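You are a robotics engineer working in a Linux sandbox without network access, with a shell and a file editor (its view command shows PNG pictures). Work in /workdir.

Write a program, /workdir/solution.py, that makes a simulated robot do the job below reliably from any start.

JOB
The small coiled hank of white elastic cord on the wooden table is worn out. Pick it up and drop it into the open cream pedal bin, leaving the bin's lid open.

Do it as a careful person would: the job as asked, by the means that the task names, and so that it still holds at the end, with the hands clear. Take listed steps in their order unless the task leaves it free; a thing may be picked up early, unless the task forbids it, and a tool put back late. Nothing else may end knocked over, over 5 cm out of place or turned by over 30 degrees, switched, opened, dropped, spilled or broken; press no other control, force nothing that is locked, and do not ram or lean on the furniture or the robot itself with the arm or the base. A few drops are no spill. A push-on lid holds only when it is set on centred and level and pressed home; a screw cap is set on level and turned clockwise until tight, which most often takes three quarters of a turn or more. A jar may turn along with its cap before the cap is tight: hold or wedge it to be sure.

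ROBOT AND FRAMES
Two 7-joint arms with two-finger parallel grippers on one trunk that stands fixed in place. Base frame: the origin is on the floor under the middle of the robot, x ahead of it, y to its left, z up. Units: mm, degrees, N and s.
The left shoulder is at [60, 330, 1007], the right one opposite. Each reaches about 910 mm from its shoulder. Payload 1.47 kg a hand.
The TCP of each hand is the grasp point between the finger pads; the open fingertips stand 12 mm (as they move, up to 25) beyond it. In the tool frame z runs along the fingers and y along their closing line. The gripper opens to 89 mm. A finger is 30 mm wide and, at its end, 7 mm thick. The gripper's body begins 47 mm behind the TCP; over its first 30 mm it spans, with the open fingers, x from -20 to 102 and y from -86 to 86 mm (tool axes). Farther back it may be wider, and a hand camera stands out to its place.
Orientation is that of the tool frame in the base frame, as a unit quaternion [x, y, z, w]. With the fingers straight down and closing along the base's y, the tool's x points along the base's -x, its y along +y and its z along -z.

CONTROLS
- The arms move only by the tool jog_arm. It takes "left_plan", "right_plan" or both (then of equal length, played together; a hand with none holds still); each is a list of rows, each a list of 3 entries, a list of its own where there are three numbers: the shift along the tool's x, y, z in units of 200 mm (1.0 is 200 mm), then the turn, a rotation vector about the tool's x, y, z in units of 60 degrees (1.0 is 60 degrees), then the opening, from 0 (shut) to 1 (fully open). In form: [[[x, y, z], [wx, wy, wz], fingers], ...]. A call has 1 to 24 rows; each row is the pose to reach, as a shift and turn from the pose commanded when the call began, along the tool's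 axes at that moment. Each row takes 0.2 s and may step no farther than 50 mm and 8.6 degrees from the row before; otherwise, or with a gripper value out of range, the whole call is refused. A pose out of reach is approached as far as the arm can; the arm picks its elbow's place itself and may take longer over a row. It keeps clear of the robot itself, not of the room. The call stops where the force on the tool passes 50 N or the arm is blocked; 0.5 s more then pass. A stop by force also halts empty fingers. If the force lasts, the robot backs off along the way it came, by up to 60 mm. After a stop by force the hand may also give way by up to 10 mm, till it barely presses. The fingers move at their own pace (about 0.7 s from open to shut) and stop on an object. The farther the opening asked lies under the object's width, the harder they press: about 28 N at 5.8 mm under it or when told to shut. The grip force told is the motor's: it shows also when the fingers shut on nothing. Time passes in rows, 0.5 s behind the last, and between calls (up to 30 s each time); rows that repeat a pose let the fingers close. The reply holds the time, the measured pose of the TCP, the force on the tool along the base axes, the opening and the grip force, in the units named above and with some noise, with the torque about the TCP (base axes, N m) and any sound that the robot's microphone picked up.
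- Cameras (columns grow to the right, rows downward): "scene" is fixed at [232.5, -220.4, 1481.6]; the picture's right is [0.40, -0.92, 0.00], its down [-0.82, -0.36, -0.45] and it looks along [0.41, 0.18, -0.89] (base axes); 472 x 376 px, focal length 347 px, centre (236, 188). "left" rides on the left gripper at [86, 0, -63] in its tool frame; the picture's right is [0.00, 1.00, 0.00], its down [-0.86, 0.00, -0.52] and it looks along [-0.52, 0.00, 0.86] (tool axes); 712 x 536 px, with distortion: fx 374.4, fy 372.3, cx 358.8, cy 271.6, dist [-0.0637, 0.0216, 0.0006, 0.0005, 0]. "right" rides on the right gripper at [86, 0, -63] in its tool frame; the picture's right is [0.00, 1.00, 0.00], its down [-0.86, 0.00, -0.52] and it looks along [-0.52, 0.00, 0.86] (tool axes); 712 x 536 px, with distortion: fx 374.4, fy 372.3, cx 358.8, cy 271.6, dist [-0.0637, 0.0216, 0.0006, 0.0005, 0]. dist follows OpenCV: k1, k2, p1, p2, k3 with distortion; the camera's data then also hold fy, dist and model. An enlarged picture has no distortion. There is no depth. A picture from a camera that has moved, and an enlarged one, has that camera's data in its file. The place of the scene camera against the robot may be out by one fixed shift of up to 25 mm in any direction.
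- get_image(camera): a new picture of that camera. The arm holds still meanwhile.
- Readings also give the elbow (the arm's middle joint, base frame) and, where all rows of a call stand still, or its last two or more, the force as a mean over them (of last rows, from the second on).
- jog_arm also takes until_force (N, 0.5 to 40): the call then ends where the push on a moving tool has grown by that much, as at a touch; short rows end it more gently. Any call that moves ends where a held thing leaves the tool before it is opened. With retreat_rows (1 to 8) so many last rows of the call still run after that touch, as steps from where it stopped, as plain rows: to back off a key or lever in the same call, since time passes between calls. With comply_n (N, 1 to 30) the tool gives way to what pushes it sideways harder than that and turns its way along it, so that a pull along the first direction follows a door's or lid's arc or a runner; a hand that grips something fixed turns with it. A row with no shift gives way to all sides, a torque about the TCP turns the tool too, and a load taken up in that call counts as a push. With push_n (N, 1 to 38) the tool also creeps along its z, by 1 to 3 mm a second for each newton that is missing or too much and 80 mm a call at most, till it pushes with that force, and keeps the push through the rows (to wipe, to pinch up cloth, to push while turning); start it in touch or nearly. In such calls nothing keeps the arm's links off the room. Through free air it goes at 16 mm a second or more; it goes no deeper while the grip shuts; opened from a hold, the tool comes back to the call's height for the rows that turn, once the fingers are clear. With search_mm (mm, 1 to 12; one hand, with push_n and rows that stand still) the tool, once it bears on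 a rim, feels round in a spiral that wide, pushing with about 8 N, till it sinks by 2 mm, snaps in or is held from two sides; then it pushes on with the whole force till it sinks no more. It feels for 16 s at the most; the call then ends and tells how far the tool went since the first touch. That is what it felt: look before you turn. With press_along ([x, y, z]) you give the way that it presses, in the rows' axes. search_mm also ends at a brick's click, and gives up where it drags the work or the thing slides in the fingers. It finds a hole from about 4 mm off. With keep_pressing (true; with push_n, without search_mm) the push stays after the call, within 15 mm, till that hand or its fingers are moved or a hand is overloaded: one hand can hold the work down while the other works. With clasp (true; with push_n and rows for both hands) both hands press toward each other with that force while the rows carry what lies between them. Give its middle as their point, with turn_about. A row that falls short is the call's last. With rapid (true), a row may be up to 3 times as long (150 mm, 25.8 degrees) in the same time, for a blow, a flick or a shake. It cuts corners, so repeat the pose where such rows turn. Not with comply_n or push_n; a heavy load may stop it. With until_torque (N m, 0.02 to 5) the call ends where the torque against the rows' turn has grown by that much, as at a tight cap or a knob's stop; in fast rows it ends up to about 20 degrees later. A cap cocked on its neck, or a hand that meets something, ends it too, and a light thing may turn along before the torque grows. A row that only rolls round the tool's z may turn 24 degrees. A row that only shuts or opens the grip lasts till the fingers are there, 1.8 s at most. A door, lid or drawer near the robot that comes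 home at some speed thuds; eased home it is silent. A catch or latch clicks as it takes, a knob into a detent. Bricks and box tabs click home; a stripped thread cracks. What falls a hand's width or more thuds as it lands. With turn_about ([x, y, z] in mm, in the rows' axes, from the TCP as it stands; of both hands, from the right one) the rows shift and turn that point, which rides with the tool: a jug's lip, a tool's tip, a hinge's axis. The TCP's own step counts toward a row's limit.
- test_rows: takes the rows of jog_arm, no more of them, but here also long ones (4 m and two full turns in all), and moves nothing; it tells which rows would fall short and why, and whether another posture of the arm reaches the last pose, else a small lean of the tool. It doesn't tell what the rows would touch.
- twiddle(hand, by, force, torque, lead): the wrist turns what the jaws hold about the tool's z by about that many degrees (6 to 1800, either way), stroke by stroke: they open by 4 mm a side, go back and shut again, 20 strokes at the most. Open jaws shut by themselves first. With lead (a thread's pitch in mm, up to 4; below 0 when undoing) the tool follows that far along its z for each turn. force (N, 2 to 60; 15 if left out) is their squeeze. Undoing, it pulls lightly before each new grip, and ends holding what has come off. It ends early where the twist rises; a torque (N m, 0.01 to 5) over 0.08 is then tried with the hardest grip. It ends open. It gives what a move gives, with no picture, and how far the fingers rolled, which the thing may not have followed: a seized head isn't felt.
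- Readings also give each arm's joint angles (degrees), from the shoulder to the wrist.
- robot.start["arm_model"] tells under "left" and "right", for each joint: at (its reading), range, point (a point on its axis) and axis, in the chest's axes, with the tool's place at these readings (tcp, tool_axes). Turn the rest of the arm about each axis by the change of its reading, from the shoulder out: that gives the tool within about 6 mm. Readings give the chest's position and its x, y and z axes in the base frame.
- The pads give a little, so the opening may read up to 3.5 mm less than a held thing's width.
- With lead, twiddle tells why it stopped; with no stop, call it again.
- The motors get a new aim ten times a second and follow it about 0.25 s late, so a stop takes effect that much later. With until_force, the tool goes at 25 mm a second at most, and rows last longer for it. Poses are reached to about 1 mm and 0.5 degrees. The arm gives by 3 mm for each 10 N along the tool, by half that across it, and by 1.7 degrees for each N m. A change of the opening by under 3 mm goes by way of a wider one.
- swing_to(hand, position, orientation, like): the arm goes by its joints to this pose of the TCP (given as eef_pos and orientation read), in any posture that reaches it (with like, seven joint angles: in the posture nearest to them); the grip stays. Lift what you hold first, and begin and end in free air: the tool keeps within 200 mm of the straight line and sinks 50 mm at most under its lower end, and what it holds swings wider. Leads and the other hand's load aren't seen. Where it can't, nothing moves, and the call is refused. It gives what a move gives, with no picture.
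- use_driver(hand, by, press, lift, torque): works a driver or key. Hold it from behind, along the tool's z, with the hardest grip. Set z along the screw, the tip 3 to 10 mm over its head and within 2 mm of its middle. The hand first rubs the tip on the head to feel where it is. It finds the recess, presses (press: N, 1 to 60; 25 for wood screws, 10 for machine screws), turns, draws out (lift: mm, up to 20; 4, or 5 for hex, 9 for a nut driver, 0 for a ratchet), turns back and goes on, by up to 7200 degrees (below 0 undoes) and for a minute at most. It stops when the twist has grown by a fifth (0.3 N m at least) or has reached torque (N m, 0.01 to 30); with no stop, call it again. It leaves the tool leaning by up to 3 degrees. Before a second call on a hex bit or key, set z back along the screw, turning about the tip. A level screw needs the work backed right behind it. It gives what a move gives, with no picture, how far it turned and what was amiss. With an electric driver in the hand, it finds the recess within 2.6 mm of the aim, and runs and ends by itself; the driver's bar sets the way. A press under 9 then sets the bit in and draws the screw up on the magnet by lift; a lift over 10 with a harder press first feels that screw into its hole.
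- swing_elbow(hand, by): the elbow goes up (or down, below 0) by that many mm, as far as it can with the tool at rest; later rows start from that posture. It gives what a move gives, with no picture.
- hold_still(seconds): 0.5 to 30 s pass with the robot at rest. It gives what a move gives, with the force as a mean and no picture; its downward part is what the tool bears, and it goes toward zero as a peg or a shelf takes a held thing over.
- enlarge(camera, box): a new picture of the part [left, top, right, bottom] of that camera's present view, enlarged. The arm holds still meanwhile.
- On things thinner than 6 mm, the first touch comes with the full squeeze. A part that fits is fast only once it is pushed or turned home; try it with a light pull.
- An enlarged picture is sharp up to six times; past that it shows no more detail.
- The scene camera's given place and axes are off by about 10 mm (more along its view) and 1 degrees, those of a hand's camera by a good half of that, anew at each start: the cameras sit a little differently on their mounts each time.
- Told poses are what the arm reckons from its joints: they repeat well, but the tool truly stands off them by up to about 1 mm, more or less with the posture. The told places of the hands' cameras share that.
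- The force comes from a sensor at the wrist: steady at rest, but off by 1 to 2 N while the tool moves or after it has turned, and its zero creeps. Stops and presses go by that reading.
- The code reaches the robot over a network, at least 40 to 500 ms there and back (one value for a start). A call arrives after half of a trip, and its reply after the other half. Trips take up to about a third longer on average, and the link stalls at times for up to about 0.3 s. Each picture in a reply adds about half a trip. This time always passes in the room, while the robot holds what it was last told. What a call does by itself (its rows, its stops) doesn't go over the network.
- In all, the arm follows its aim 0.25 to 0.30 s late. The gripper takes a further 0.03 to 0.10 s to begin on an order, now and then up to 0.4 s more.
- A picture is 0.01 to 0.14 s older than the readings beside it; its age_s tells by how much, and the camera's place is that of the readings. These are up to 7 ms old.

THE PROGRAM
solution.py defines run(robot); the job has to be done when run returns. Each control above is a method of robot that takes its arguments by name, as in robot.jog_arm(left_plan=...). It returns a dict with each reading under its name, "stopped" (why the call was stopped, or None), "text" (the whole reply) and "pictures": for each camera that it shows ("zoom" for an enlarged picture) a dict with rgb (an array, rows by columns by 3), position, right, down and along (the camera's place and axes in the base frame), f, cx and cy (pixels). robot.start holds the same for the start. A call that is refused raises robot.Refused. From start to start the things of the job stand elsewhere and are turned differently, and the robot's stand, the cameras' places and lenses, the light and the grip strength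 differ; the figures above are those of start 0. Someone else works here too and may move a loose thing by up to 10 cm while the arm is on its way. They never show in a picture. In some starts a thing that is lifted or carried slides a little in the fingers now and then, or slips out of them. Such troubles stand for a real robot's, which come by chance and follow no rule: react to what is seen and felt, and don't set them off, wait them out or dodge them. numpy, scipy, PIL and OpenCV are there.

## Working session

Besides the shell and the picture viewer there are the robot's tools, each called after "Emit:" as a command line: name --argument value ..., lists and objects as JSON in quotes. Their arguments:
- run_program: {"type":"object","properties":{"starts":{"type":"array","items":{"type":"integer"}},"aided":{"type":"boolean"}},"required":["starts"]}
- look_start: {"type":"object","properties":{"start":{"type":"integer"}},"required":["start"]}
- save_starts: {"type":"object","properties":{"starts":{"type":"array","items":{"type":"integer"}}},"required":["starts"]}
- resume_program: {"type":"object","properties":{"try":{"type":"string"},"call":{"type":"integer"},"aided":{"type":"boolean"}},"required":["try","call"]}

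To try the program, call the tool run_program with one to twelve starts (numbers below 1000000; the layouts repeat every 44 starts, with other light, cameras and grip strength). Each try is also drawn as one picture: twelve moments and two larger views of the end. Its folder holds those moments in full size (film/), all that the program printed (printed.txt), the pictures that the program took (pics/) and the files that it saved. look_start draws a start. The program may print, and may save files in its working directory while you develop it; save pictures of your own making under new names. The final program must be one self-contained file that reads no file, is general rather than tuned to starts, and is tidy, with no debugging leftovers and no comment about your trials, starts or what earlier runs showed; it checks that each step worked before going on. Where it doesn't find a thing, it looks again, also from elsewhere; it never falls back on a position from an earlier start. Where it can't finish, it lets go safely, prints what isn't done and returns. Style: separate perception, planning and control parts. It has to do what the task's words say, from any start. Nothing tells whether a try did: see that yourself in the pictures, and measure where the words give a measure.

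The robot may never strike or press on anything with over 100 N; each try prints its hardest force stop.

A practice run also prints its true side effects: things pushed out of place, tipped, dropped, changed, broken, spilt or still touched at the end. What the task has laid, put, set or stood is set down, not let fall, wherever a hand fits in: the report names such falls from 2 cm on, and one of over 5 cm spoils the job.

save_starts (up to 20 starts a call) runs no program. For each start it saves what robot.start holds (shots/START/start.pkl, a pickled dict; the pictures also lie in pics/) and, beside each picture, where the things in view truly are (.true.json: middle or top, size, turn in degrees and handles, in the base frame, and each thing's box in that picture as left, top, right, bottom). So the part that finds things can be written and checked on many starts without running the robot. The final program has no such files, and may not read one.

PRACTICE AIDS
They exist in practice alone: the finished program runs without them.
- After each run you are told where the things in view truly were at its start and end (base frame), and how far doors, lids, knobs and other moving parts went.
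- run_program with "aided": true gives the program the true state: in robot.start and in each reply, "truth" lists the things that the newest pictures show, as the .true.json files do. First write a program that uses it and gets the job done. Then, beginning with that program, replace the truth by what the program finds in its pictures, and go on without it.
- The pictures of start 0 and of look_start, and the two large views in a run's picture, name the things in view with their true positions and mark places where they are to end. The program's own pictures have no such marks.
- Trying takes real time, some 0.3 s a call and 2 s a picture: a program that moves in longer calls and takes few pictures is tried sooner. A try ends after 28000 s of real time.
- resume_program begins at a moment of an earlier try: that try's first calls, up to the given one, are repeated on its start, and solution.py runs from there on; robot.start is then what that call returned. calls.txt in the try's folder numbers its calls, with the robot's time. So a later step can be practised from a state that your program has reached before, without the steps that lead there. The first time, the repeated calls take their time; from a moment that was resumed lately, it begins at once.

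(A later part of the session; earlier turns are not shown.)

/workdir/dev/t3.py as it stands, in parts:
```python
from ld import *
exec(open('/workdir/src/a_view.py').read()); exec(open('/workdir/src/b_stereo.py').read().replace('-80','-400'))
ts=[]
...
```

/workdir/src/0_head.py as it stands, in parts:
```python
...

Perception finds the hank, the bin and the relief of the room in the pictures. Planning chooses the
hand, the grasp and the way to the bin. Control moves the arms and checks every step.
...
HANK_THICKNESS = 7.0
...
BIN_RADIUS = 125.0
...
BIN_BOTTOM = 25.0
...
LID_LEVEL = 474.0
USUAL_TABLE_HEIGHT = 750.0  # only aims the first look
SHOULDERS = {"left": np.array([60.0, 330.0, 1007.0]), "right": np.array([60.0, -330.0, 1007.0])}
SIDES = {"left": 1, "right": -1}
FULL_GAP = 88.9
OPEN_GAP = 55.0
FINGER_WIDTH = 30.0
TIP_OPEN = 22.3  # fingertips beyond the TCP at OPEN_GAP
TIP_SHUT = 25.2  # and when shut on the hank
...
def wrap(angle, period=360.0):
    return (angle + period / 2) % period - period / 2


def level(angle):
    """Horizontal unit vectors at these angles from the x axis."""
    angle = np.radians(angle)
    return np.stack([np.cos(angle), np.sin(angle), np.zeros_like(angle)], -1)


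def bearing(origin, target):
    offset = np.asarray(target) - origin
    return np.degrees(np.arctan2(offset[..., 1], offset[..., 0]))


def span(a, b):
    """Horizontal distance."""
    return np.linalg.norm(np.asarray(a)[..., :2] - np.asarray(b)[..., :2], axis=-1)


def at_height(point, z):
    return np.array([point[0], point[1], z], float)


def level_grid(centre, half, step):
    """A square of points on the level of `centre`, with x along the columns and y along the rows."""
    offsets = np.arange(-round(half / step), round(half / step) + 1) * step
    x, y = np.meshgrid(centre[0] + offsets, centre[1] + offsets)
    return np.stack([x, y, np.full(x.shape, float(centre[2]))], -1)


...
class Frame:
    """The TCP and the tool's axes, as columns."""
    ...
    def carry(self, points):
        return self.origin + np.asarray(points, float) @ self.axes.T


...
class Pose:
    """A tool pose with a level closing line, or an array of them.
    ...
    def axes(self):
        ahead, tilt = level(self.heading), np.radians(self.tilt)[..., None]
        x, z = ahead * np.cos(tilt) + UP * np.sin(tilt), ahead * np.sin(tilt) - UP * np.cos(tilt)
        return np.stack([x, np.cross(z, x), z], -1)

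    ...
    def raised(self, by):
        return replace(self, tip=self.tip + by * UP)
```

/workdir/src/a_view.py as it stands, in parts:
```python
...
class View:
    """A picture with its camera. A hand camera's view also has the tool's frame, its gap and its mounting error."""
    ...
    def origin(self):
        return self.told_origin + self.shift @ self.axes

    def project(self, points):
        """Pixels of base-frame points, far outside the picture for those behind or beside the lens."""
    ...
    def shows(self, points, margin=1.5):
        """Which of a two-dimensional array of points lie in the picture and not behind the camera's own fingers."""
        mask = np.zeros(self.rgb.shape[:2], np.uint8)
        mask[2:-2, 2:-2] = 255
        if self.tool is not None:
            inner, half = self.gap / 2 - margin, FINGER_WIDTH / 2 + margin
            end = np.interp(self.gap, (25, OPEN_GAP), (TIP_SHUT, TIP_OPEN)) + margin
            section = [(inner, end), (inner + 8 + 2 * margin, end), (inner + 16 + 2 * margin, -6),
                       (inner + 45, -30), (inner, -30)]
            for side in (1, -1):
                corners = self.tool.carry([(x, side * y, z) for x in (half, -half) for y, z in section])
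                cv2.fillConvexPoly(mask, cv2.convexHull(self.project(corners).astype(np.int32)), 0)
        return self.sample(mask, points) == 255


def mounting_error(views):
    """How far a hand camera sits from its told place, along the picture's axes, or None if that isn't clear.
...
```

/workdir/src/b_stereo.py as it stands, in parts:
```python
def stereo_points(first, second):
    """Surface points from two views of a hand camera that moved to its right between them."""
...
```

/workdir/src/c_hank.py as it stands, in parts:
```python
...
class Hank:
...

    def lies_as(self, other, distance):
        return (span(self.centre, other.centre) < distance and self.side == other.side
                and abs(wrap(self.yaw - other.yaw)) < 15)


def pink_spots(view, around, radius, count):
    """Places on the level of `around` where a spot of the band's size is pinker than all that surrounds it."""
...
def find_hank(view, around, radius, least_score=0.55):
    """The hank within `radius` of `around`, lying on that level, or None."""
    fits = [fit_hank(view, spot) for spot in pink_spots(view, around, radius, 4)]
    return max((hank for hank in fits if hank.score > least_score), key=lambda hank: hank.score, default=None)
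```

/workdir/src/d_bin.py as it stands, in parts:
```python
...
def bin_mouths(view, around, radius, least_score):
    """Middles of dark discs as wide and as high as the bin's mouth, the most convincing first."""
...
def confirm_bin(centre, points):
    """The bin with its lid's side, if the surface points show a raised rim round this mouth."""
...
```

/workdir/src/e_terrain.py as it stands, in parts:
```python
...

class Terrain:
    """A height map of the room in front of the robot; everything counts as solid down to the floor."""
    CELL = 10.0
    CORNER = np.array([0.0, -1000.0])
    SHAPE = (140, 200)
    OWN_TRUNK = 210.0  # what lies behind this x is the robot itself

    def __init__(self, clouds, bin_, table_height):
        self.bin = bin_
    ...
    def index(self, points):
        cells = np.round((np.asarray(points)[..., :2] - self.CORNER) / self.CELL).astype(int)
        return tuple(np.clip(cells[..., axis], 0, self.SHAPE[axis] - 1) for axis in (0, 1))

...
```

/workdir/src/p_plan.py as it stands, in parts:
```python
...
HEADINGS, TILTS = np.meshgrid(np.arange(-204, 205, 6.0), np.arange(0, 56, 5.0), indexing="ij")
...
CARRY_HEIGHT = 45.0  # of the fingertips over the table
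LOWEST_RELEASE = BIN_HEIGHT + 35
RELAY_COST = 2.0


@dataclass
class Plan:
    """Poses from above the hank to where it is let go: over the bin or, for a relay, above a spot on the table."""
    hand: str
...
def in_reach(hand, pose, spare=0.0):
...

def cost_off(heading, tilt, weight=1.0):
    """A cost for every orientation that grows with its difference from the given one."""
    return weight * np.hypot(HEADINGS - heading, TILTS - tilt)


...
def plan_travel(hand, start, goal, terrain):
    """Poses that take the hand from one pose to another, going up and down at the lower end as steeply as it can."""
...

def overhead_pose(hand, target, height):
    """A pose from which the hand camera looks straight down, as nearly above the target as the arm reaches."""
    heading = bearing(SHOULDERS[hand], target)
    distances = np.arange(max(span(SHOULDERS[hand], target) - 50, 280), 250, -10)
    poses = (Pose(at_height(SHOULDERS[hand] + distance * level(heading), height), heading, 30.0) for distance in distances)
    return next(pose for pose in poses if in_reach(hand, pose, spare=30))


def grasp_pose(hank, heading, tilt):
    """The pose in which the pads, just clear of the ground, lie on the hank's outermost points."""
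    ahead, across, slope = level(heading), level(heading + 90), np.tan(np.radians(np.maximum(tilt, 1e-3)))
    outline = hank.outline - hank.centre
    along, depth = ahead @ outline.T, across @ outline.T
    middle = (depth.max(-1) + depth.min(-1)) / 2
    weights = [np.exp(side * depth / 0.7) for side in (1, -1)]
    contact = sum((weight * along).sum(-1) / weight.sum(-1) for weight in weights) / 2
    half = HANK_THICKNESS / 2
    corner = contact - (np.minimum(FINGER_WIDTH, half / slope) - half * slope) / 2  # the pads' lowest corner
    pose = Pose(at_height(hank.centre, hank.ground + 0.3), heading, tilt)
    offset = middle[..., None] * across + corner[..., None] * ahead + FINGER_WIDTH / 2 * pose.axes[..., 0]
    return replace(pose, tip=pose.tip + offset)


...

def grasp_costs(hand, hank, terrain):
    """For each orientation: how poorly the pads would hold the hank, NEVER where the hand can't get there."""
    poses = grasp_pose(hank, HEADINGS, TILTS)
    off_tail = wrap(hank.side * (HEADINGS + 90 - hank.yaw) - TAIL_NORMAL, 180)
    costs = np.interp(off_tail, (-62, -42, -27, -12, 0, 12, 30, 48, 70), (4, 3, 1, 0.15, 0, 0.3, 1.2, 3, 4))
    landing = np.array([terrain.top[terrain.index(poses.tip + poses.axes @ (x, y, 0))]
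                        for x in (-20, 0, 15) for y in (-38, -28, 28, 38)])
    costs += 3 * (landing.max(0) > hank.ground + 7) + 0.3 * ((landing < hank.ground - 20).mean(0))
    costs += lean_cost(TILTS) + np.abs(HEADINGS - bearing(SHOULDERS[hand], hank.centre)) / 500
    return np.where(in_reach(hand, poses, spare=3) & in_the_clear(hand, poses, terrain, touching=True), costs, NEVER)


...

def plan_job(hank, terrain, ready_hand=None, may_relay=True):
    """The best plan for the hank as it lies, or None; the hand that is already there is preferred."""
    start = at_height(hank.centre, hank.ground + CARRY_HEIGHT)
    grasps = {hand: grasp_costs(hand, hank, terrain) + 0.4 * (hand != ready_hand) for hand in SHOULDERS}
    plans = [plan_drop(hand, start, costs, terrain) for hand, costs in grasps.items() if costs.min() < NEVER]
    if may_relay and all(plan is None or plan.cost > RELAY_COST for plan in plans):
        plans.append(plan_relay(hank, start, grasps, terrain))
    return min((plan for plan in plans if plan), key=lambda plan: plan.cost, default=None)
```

```bash
cd /workdir && cat > src/r_arm.py <<'E'
# ------------------------------------------------------------------------------------------------- control

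SQUEEZE = 1.2  # of the asked gap under the hank's width


class Halt(Exception):
    """The job can't go on; the message says why."""


def enlarged(robot, camera, view, points):
    """A view of the part of a camera's present view that shows these points, at most six times enlarged."""
    pixels = view.project(points).reshape(-1, 2)
    half = view.size / 2 * np.clip((np.ptp(pixels, axis=0) / view.size).max(), 1 / 6, 1)
    middle = np.clip((pixels.min(0) + pixels.max(0)) / 2, half, view.size - half)
    reply = robot.enlarge(camera=camera, box=[int(edge) for edge in (*(middle - half), *(middle + half))])
    return View(reply["pictures"]["zoom"], view.tool, view.gap, view.shift)


class Arm:
    """One arm with its gripper and camera."""

    def __init__(self, robot, hand):
        self.robot, self.hand, self.readings = robot, hand, robot.start
        self.asked_gap = OPEN_GAP
        self.camera_shift, self.finger_views = np.zeros(3), []

    def read(self, name):
        return np.array(self.readings[f"{self.hand}_{name}"], float)

    @property
    def frame(self):
        return Frame(self.read("eef_pos"), Rotation.from_quat(self.read("orientation")).as_matrix())

    @property
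    def pose(self):
        """The present pose; the last joint tells on which turn the heading lies."""
        frame = self.frame
        _, across, along = frame.axes.T
        rough = bearing(SHOULDERS[self.hand], frame.origin) + SIDES[self.hand] * self.read("joint angles")[6]
        heading = rough + wrap(np.degrees(np.arctan2(across[0], -across[1])) - rough)
        return Pose(frame.carry((0, 0, TIP_SHUT)), heading, np.degrees(np.arctan2(along @ level(heading), -along[2])))

    def follow(self, poses, stride=48.0, **options):
        """Move through the poses and tell whether the last one was reached."""
        frames = [pose.frame for pose in paced([self.pose, *poses], stride)]
        for first in range(0, len(frames), 24):
            here, part = self.frame, frames[first:first + 24]
            rows = [[((frame.origin - here.origin) @ here.axes / 200).tolist(),
                     (Rotation.from_matrix(here.axes.T @ frame.axes).as_rotvec(degrees=True) / 60).tolist(),
                     self.asked_gap / FULL_GAP] for frame in part]
            self.readings = self.robot.jog_arm(**{f"{self.hand}_plan": rows}, **options)
            if self.readings["stopped"] or np.linalg.norm(self.frame.origin - part[-1].origin) > 4:
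                return False
        return True

    def swing(self, pose):
        """Go through free air to the pose, in an elbow-up posture."""
        side, frame = SIDES[self.hand], pose.frame
        direction = float(bearing(SHOULDERS[self.hand], frame.origin))
        posture = [-side * direction, 15, 0, 105, 0, 55, float(side * wrap(pose.heading - direction))]
        try:
            self.readings = self.robot.swing_to(hand=self.hand, position=frame.origin.tolist(), like=posture,
                                                orientation=Rotation.from_matrix(frame.axes).as_quat().tolist())
        except self.robot.Refused:
            return self.follow([pose])
        return not self.readings["stopped"]

    def rise(self, terrain=None):
        """Go up to the height where the hand is clear of everything."""
        pose = self.pose
        if pose.tip[2] < LOOK_HEIGHT - 20 and not self.follow(plan_rise(self.hand, pose, terrain)):
            raise Halt(f"the {self.hand} hand can't get clear")

    def park(self, terrain=None):
        """Take the hand out of the other one's way and out of the scene camera's view."""
        parked = parking_pose(self.hand)
        if np.linalg.norm(self.pose.tip - parked.tip) > 20:
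            self.rise(terrain)
            if not self.swing(parked):
                raise Halt(f"the {self.hand} hand can't be parked")

    def touch_down(self, pose):
        """Sink gently through a pose that is about on the ground; return the ground's height, or None."""
        if not self.follow([pose.raised(12)]):
            return None
        self.follow([pose.raised(-12)], stride=3.0, until_force=3)
        if not self.readings["stopped"]:
            return None
        return self.frame.carry((-FINGER_WIDTH / 2, 0, tip_beyond(self.read("finger_gap"))))[2]

    def set_gap(self, gap):
        self.asked_gap = float(gap)
        self.readings = self.robot.jog_arm(**{f"{self.hand}_plan": [[[0, 0, 0], [0, 0, 0], self.asked_gap / FULL_GAP]] * 2})

    def pinch(self, width):
        """Close on something about this wide: firmly to seat it, then lightly, so that it isn't squeezed out."""
        self.set_gap(width - 4)
        if self.read("grip_force") < 3:
            self.set_gap(width - 8)
        if self.read("grip_force") < 3:
            return False
        self.set_gap(self.read("finger_gap") - SQUEEZE)
        return self.holds()

    def holds(self):
        """Whether something is between the pads; a slack grip is tightened once to make sure."""
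        if self.read("grip_force") < 0.7 and self.asked_gap > 10:
            self.set_gap(self.asked_gap - 3.2)
        return self.read("grip_force") >= 0.7 and self.read("finger_gap") > 10

    def look(self):
        """A picture from the hand's camera, whose place is corrected by the opened fingers that it shows."""
        view = View(self.robot.get_image(camera=self.hand)["pictures"][self.hand], self.frame, self.read("finger_gap"))
        if abs(view.gap - OPEN_GAP) < 1:
            self.finger_views = self.finger_views[-1:] + [view]
            shift = mounting_error(self.finger_views)
            self.camera_shift = self.camera_shift if shift is None else shift
        view.shift = self.camera_shift
        return view


E
cat > src/s_job.py <<'E'
class Job:
    """The steps of the job, each one checked, and what has been learnt about the room."""
    MOST_ATTEMPTS = 12
    MOST_RELAYS = 2

    def __init__(self, robot):
        self.robot = robot
        self.arms = {hand: Arm(robot, hand) for hand in SHOULDERS}
        self.clouds, self.bin, self.terrain = [], None, None
        self.table_height = USUAL_TABLE_HEIGHT

    def do(self):
        for arm in self.arms.values():
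            arm.set_gap(OPEN_GAP)
            arm.rise()
        self.find_bin()
        hand, place, relays, missed, lifted = None, None, 0, [], False
        for _ in range(self.MOST_ATTEMPTS):
            hand, hank = self.look_for_hank(hand, place, lifted)
            if hank is None:
                return
            self.terrain = Terrain(self.clouds, self.bin, self.table_height)
            missed = [(other, heading) for other, heading in missed if other.lies_as(hank, 10)]
            plan = plan_job(hank, self.terrain, hand, [heading for _, heading in missed], relays < self.MOST_RELAYS)
            if plan is None:
                raise Halt("neither hand has a free way to the hank and on to the bin")
            if plan.hand != hand:
                self.survey(plan.hand, hank.centre)
            arm, hand, place = self.arms[plan.hand], plan.hand, hank.centre
            if not self.pick(arm, hank, plan.poses[0]):
                missed.append((hank, plan.poses[0].heading))
                continue
            lifted = True
            if plan.next_hand:
                self.relay(arm, plan.poses)
                hand, place, relays = plan.next_hand, arm.pose.tip, relays + 1
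            elif self.drop(arm, plan.poses):
                return
        raise Halt("the hank could not be held all the way to the bin")

    def park(self, but=None):
        for hand, arm in self.arms.items():
            if hand != but:
                arm.park(self.terrain)

    def scene(self):
        return View(self.robot.get_image(camera="scene")["pictures"]["scene"])

    def survey(self, hand, target):
        """Take a stereo pair from above the target; return its last view and its surface points."""
        self.park(but=hand)
        arm, (first_pose, second_pose) = self.arms[hand], stereo_poses(hand, target)
        arm.rise(self.terrain)
        if not arm.swing(first_pose):
            raise Halt(f"the {hand} hand was stopped on its way to look")
        first = arm.look()
        if not arm.follow([second_pose]):
            raise Halt(f"the {hand} hand was stopped while it looked")
        second = arm.look()
        first.shift = second.shift
        self.clouds.append(stereo_points(first, second))
        return second, self.clouds[-1]

    def find_bin(self):
        """Check from above what looks like the bin to the scene camera, then search the whole floor ahead."""
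        self.park()
        for place in bin_mouths(self.scene(), WORK_MIDDLE, WORK_RADIUS, 0.3)[:3] + SEARCH_PLACES:
            for _ in range(2):
                view, points = self.survey(nearest_hand(place), place)
                found = (confirm_bin(mouth, points) for mouth in bin_mouths(view, place, 400, 0.5))
                self.bin = next(filter(None, found), None)
                if self.bin is None:
                    break
                if span(self.bin.centre, place) < 100:
                    return
                place = self.bin.centre
        raise Halt("the open bin was not found")

    def likely_places(self, last_place, lifted):
        """Where to look for the hank, one place after the other; ends early if it shows in the bin."""
        if last_place is not None:
            yield last_place
        if lifted and self.shows_in_bin():
            return
        self.park()
        scene = self.scene()
        for spot in pink_spots(scene, at_height(WORK_MIDDLE, self.table_height), WORK_RADIUS, 6):
            hank = find_hank(enlarged(self.robot, "scene", scene, spot), spot, 40)
            if hank:
                yield hank.centre
        yield from SEARCH_PLACES
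        raise Halt("the hank was not found on the table" + lifted * " or in the bin after it left the fingers")

    def look_for_hank(self, hand, last_place, lifted):
        """The hand that stands above the hank and the hank; no hank if it already lies in the bin."""
        for place in self.likely_places(last_place, lifted):
            hand = hand if place is last_place else nearest_hand(place)
            view, points = self.survey(hand, place)
            hank = hank_on_ground(view, points, at_height(place, self.table_height))
            if hank and span(hank.centre, place) > 100:
                view, points = self.survey(hand, hank.centre)
                hank = hank_on_ground(view, points, hank.centre)
            if hank:
                if self.terrain is None:
                    self.table_height = table_level(points, hank.ground)
                    self.survey(hand, 0.6 * hank.centre + 0.2 * (SHOULDERS[hand] + self.bin.centre))
                return hand, hank
        return hand, None

    def pick(self, arm, hank, above):
        """Grasp the hank in the orientation of `above` and lift it there; on failure the hand ends open over the table."""
        def grasp():
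            return grasp_pose(hank, above.heading, above.tilt)

        def sighted(height):
            again = find_hank(arm.look(), at_height(hank.centre, height), 30)
            return again if again and again.lies_as(hank, 14) else None

        hover = grasp().raised(CARRY_HEIGHT)
        way = plan_travel(arm.hand, arm.pose, hover, self.terrain)
        if not (way and arm.follow(way) and (hank := sighted(hank.centre[2]))):
            return False
        ground = arm.touch_down(grasp())
        if ground is not None and (hank := sighted(ground + HANK_THICKNESS / 2)):
            if (arm.follow([grasp()]) and arm.pinch(hank.width(above.heading + 90))
                    and arm.follow([grasp().raised(CARRY_HEIGHT)]) and arm.holds()):
                return True
        self.let_go(arm, hover)
        return False

    def let_go(self, arm, hover):
        """Set down under `hover` what the hand may still hold, and end there with open fingers."""
        if arm.asked_gap < OPEN_GAP and arm.pose.tip[2] > hover.tip[2] - CARRY_HEIGHT + 10 and arm.holds():
            arm.touch_down(hover.raised(-CARRY_HEIGHT))
        arm.set_gap(OPEN_GAP)
        arm.follow([replace(arm.pose, tip=at_height(arm.pose.tip, hover.tip[2]))])

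    def relay(self, arm, poses):
        """Carry the hank over the table and set it down."""
        arm.follow(poses[1:])
        self.let_go(arm, arm.pose)

    def drop(self, arm, poses):
        """Carry the hank to the bin and let it go low over the mouth; tell whether it shows in there."""
        high = [pose for pose in poses if pose.tip[2] > LID_LEVEL + BIN_RADIUS + 40]
        way = poses[len(high):]
        arrived = arm.follow(high[1:]) and arm.holds() and self.bin_still_there(arm)
        if arrived and arm.follow(way) and arm.holds():
            arm.set_gap(OPEN_GAP)
            landed = self.hank_in_bin(arm)
            arm.follow(way_back(poses[len(high) - 1:], arm.pose))
            return landed or self.shows_in_bin()
        if arm.holds():
            arm.follow(way_back(poses, arm.pose))
            self.let_go(arm, poses[0])
            self.find_bin()
        else:
            arm.set_gap(OPEN_GAP)
        return False

    def bin_still_there(self, arm):
        for look, tolerance in ((arm.look, 25), (self.scene, 45)):
            mouths = bin_mouths(look(), self.bin.centre, 150, 0.4)
            if mouths:
                return span(mouths[0], self.bin.centre) < tolerance
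        return False

    def hank_in_bin(self, arm):
        bottom = at_height(self.bin.centre, BIN_BOTTOM + HANK_THICKNESS / 2)
        view = enlarged(self.robot, arm.hand, arm.look(), level_grid(bottom, BIN_RADIUS, BIN_RADIUS))
        return find_hank(view, bottom, BIN_RADIUS) is not None

    def shows_in_bin(self):
        hand = nearest_hand(self.bin.centre)
        self.survey(hand, self.bin.centre)
        return self.hank_in_bin(self.arms[hand])


def run(robot):
    job = Job(robot)
    try:
        job.do()
        print("Done: the hank lies in the bin.")
    except (Halt, robot.Refused) as reason:
        print(f"Not done: the hank is not in the bin, because {reason}.")
    try:
        job.park()
    except (Halt, robot.Refused) as reason:
        print(f"Not done: the hands are not both parked, because {reason}.")
E
python - <<'E'
import re
def sub(f,a,b,n=1):
    s=open(f).read(); assert s.count(a)>=1,(f,a); open(f,'w').write(s.replace(a,b,n))
sub('src/0_head.py','''def level_grid(''','''def tip_beyond(gap):
    """How far the fingertips stand beyond the TCP at this gap."""
    return np.interp(gap, (25, OPEN_GAP), (TIP_SHUT, TIP_OPEN))


def level_grid(''')
sub('src/a_view.py','end = np.interp(self.gap, (25, OPEN_GAP), (TIP_SHUT, TIP_OPEN)) + margin','end = tip_beyond(self.gap) + margin')
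sub('src/c_hank.py','''    def lies_as(''','''    def width(self, direction):
        return float(np.ptp(self.outline @ level(direction)))

    def lies_as(''')
sub('src/e_terrain.py',open('src/e_terrain.py').read().split('class Terrain')[0],'''def hank_on_ground(view, points, around):
    """The hank in a view from above, at the height that the surface points give to the ground round it, or None."""
    hank = find_hank(view, around, 400)
    if hank is None:
        return None
    heights = points[(span(points, hank.centre) < 40) & (np.abs(points[:, 2] - around[2]) < 80), 2]
    if len(heights) < 100:
        return None
    return find_hank(view, at_height(hank.centre, np.median(heights) + HANK_THICKNESS / 2), 60)


def table_level(points, ground):
    """Height of the bare table top, which may be lower than a ground that lies on it."""
    return float(np.percentile(points[np.abs(points[:, 2] - ground) < 25, 2], 25))


''')
s=open('src/p_plan.py').read()
old=s[s.index('def overhead_pose'):s.index('def grasp_pose')]
sub('src/p_plan.py',old,'''def way_back(poses, here):
    """The poses that were passed on the way here, last first."""
    nearest = min(range(len(poses)), key=lambda i: np.linalg.norm(poses[i].frame.carry((100, 0, 0)) - here.frame.carry((100, 0, 0))))
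    return poses[nearest::-1]


def nearest_hand(place):
    return min(SHOULDERS, key=lambda hand: span(SHOULDERS[hand], place))


def parking_pose(hand):
    return Pose(np.array([330.0, 600.0 * SIDES[hand], LOOK_HEIGHT]), 45.0 * SIDES[hand], 0.0)


def overhead_pose(hand, target):
    """A pose from which the hand camera looks straight down, as nearly above the target as the arm reaches."""
    heading = bearing(SHOULDERS[hand], target)
    distances = np.arange(max(span(SHOULDERS[hand], target) - 50, 340), 250, -10)
    tips = (at_height(SHOULDERS[hand] + distance * level(heading), LOOK_HEIGHT) for distance in distances)
    return next(pose for pose in (Pose(tip, heading, 30.0) for tip in tips) if in_reach(hand, pose, spare=30))


def stereo_poses(hand, target):
    pose = overhead_pose(hand, target)
    return [replace(pose, tip=pose.tip + aside * level(pose.heading + 90)) for aside in (30, -30)]


def plan_rise(hand, start, terrain):
    """Poses up to the look height: round what is known to stand there, else straight up and within reach."""
    way = terrain and plan_travel(hand, start, overhead_pose(hand, start.tip), terrain)
    shoulder = SHOULDERS[hand]
    top = shoulder + min(span(shoulder, start.tip), 480) * level(bearing(shoulder, start.tip))
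    return way or [replace(start, tip=at_height(top, LOOK_HEIGHT))]


''')
sub('src/p_plan.py','''def cost_off(''','''def paced(poses, stride):
    """The poses after the first, filled in so that no step is longer than the stride or turns too far."""
    steps = []
    for a, b in zip(poses, poses[1:]):
        length, turn = np.linalg.norm(b.frame.origin - a.frame.origin), np.hypot(b.heading - a.heading, b.tilt - a.tilt)
        for share in np.linspace(0, 1, int(max(length / stride, turn / 7.9)) + 2)[1:]:
            steps.append(Pose(a.tip + share * (b.tip - a.tip), a.heading + share * (b.heading - a.heading),
                              a.tilt + share * (b.tilt - a.tilt)))
    return steps


def cost_off(''')
sub('src/p_plan.py','''RELAY_COST = 2.0
''','''RELAY_COST = 2.0
LOOK_HEIGHT = 1075.0  # of the fingertips, above all that stands in the room

WORK_MIDDLE, WORK_RADIUS = np.array([650.0, 0.0, 0.0]), 800.0
SEARCH_PLACES = [np.array([x, y, 0.0]) for y in (150, -250, 550) for x in (750, 450)]
''')
sub('src/p_plan.py','''def grasp_costs(hand, hank, terrain):''','''def grasp_costs(hand, hank, terrain, missed=()):''')
sub('src/p_plan.py','''    return np.where(in_reach(hand, poses, spare=3)''','''    costs += sum(np.abs(wrap(HEADINGS - heading, 180)) < 9 for heading in missed)
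    return np.where(in_reach(hand, poses, spare=3)''')
sub('src/p_plan.py','def plan_job(hank, terrain, ready_hand=None, may_relay=True):','def plan_job(hank, terrain, ready_hand, missed, may_relay):')
sub('src/p_plan.py','grasp_costs(hand, hank, terrain) + 0.4','grasp_costs(hand, hank, terrain, missed) + 0.4')
E
cat > dev/dbg.py <<'E'


# ======================= DEBUG (not part of the final program)
import pickle, time
np.set_printoptions(precision=1, suppress=True, linewidth=200)
_LOG=[]; _TR=open('trace.txt','w')
def _t(*a): print(*a,file=_TR,flush=True)
def _short(v):
    if isinstance(v,Hank): return f'Hank({v.centre} yaw {wrap(v.yaw):.0f} side {v.side} sc {v.score:.2f})'
    if isinstance(v,Pose): return f'Pose({v.tip} {v.heading:.0f} {v.tilt:.0f})'
    if isinstance(v,Plan): return f'Plan({v.hand}>{v.next_hand} cost {v.cost:.2f} n {len(v.poses)} {_short(v.poses[0])}..{_short(v.poses[-1])})'
    if isinstance(v,Bin): return f'Bin({v.centre} {v.lid_side})'
    if isinstance(v,Arm): return v.hand
    if isinstance(v,(list,tuple)): return '['+', '.join(_short(x) for x in v)+']' if len(v)<4 else f'[{len(v)}: ..{_short(v[-1])}]'
    if isinstance(v,np.ndarray): return str(v) if v.size<8 else f'arr{v.shape}'
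    if isinstance(v,(float,np.floating)): return f'{v:.1f}'
    if isinstance(v,(View,Terrain,Job)): return ''
    return str(v)
_D=[0]
def _trace(f,name,pre=False,keep=False):
    def g(*a,**k):
        s=f"{'  '*_D[0]}{name}({', '.join(x for x in map(_short,a) if x)})"
        if pre: _t(s+' ...')
        _D[0]+=1
        try: r=f(*a,**k)
        finally: _D[0]-=1
        _t((f"{'  '*_D[0]}{name}" if pre else s)+' -> '+_short(r))
        if keep: _LOG.append((name,[x.__dict__ if isinstance(x,(Hank,Terrain)) else None for x in a][0:1],None))
        return r
    return g
for _n in ['find_hank','confirm_bin','bin_mouths','plan_job','plan_travel','table_level','mounting_error']: globals()[_n]=_trace(globals()[_n],_n)
for _n in ['survey','find_bin','look_for_hank','pick','let_go','relay','drop','bin_still_there','hank_in_bin']: setattr(Job,_n,_trace(getattr(Job,_n),_n,True))
for _n in ['follow','touch_down','pinch','holds']: setattr(Arm,_n,_trace(getattr(Arm,_n),_n))
class _Spy:
    def __init__(s,r): s.r=r; s.start=r.start; s.Refused=r.Refused; s.n=0; s.last={k:v for k,v in r.start.items() if k!='pictures'}
    def __getattr__(s,name):
        def call(**k):
            s.n+=1
            try: L=getattr(s.r,name)(**k)
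            except s.r.Refused as e: _t('  '*_D[0]+f'#{s.n} {name} REFUSED {e}'); raise
            if name in('get_image','enlarge'):
                _LOG.append((s.n,name,k,L,s.last)); _t('  '*_D[0]+f"#{s.n} {name} {k} "+' '.join(f"T[{t['name'][:3]} {t['centre']} {t['yaw']}]" for t in L.get('truth',[]) if t['name'][:3] in('ela','ped')))
            else:
                s.last={a:b for a,b in L.items() if a!='pictures'}
                h=k.get('hand') or [a[:-5] for a in k if a.endswith('_plan')][0]
                ex=[l for l in L['text'].split('\n') if not l.startswith(('left_','right_','chest','time_s')) and 'joints allow' not in l]
                _t('  '*_D[0]+f"#{s.n} t{L['time_s']} {name} {h} n{len(k.get(h+'_plan',[]))} {L[h+'_eef_pos']} gap {L[h+'_finger_gap']} gf {L[h+'_grip_force']} F {L[h+'_force']} el {np.round(L[h+'_elbow'])} {L['stopped'] or ''} {ex or ''}")
            return L
        return call
_run=run
def run(robot):
    try: _run(_Spy(robot))
    finally: pickle.dump(_LOG,open('log.pkl','wb'))
E
cat > build.sh <<'E'
#!/bin/sh
cd /workdir
cat src/*.py > solution.py
[ "$1" = dbg ] && cat dev/dbg.py >> solution.py
[ -n "$2" ] && cat "$2" >> solution.py
python -m py_compile solution.py && rm -rf __pycache__ && wc -l solution.py
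E
chmod +x build.sh; ./build.sh dbg
```

```text
1059 solution.py
```

Emit:
run_program --starts '[0,2,8]'

```text
start 0: the program ran to its end; ended at 198 s after 123 calls; force stops 0; side effects: none; picture: runs/027_start0/film.png
truly, at the start (base frame, mm): elastic cord hank middle [692.0, 70.0, 753.0], turned -63.0 degrees; pedal bin middle [522.0, -218.0, 172.0], turned -109.0 degrees; sponge middle [911.0, -515.0, 816.0]
truly, at the end (base frame, mm): elastic cord hank middle [483.0, -238.0, 27.0], turned -113.0 degrees; pedal bin middle [522.0, -218.0, 172.0], turned -109.0 degrees
truly, parts that move: pedal bin lid turns from 0 (shut) to 94 (open) degrees: 94 at the start, 94 to 94 on the way, 94 at the end; left craft cupboard door turns from 0 (shut) to 108 (open) degrees: 0 at the start, 0 to 0 on the way, 0 at the end; pedal turns from 0 (shut) to 6 (open) degrees: -0 at the start, -0 to -0 on the way, -0 at the end
Done: the hank lies in the bin.

start 2: the program ran to its end; ended at 60 s after 40 calls; force stops 0; side effects: none; picture: runs/027_start2/film.png
truly, at the start (base frame, mm): elastic cord hank middle [627.0, -39.0, 753.0], turned -151.0 degrees; pedal bin middle [407.0, -91.0, 172.0], turned 49.0 degrees
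truly, at the end (base frame, mm): elastic cord hank middle [378.0, -111.0, 26.0], turned -101.0 degrees; pedal bin middle [407.0, -91.0, 172.0], turned 49.0 degrees
truly, parts that move: pedal bin lid turns from 0 (shut) to 94 (open) degrees: 94 at the start, 94 to 94 on the way, 94 at the end; pedal turns from 0 (shut) to 6 (open) degrees: -0 at the start, -0 to -0 on the way, -0 at the end
Done: the hank lies in the bin.

start 8: the program ran to its end; ended at 87 s after 46 calls; force stops 0; side effects: none; picture: runs/027_start8/film.png
truly, at the start (base frame, mm): elastic cord hank middle [735.0, 210.0, 753.0], turned -162.0 degrees; pedal bin middle [682.0, -163.0, 172.0], turned -65.0 degrees
truly, at the end (base frame, mm): elastic cord hank middle [658.0, -115.0, 27.0], turned -171.0 degrees; pedal bin middle [682.0, -163.0, 172.0], turned -65.0 degrees
truly, parts that move: pedal bin lid turns from 0 (shut) to 94 (open) degrees: 94 at the start, 94 to 94 on the way, 94 at the end; left craft cupboard door turns from 0 (shut) to 108 (open) degrees: 0 at the start, 0 to 0 on the way, 0 at the end
Done: the hank lies in the bin.
```

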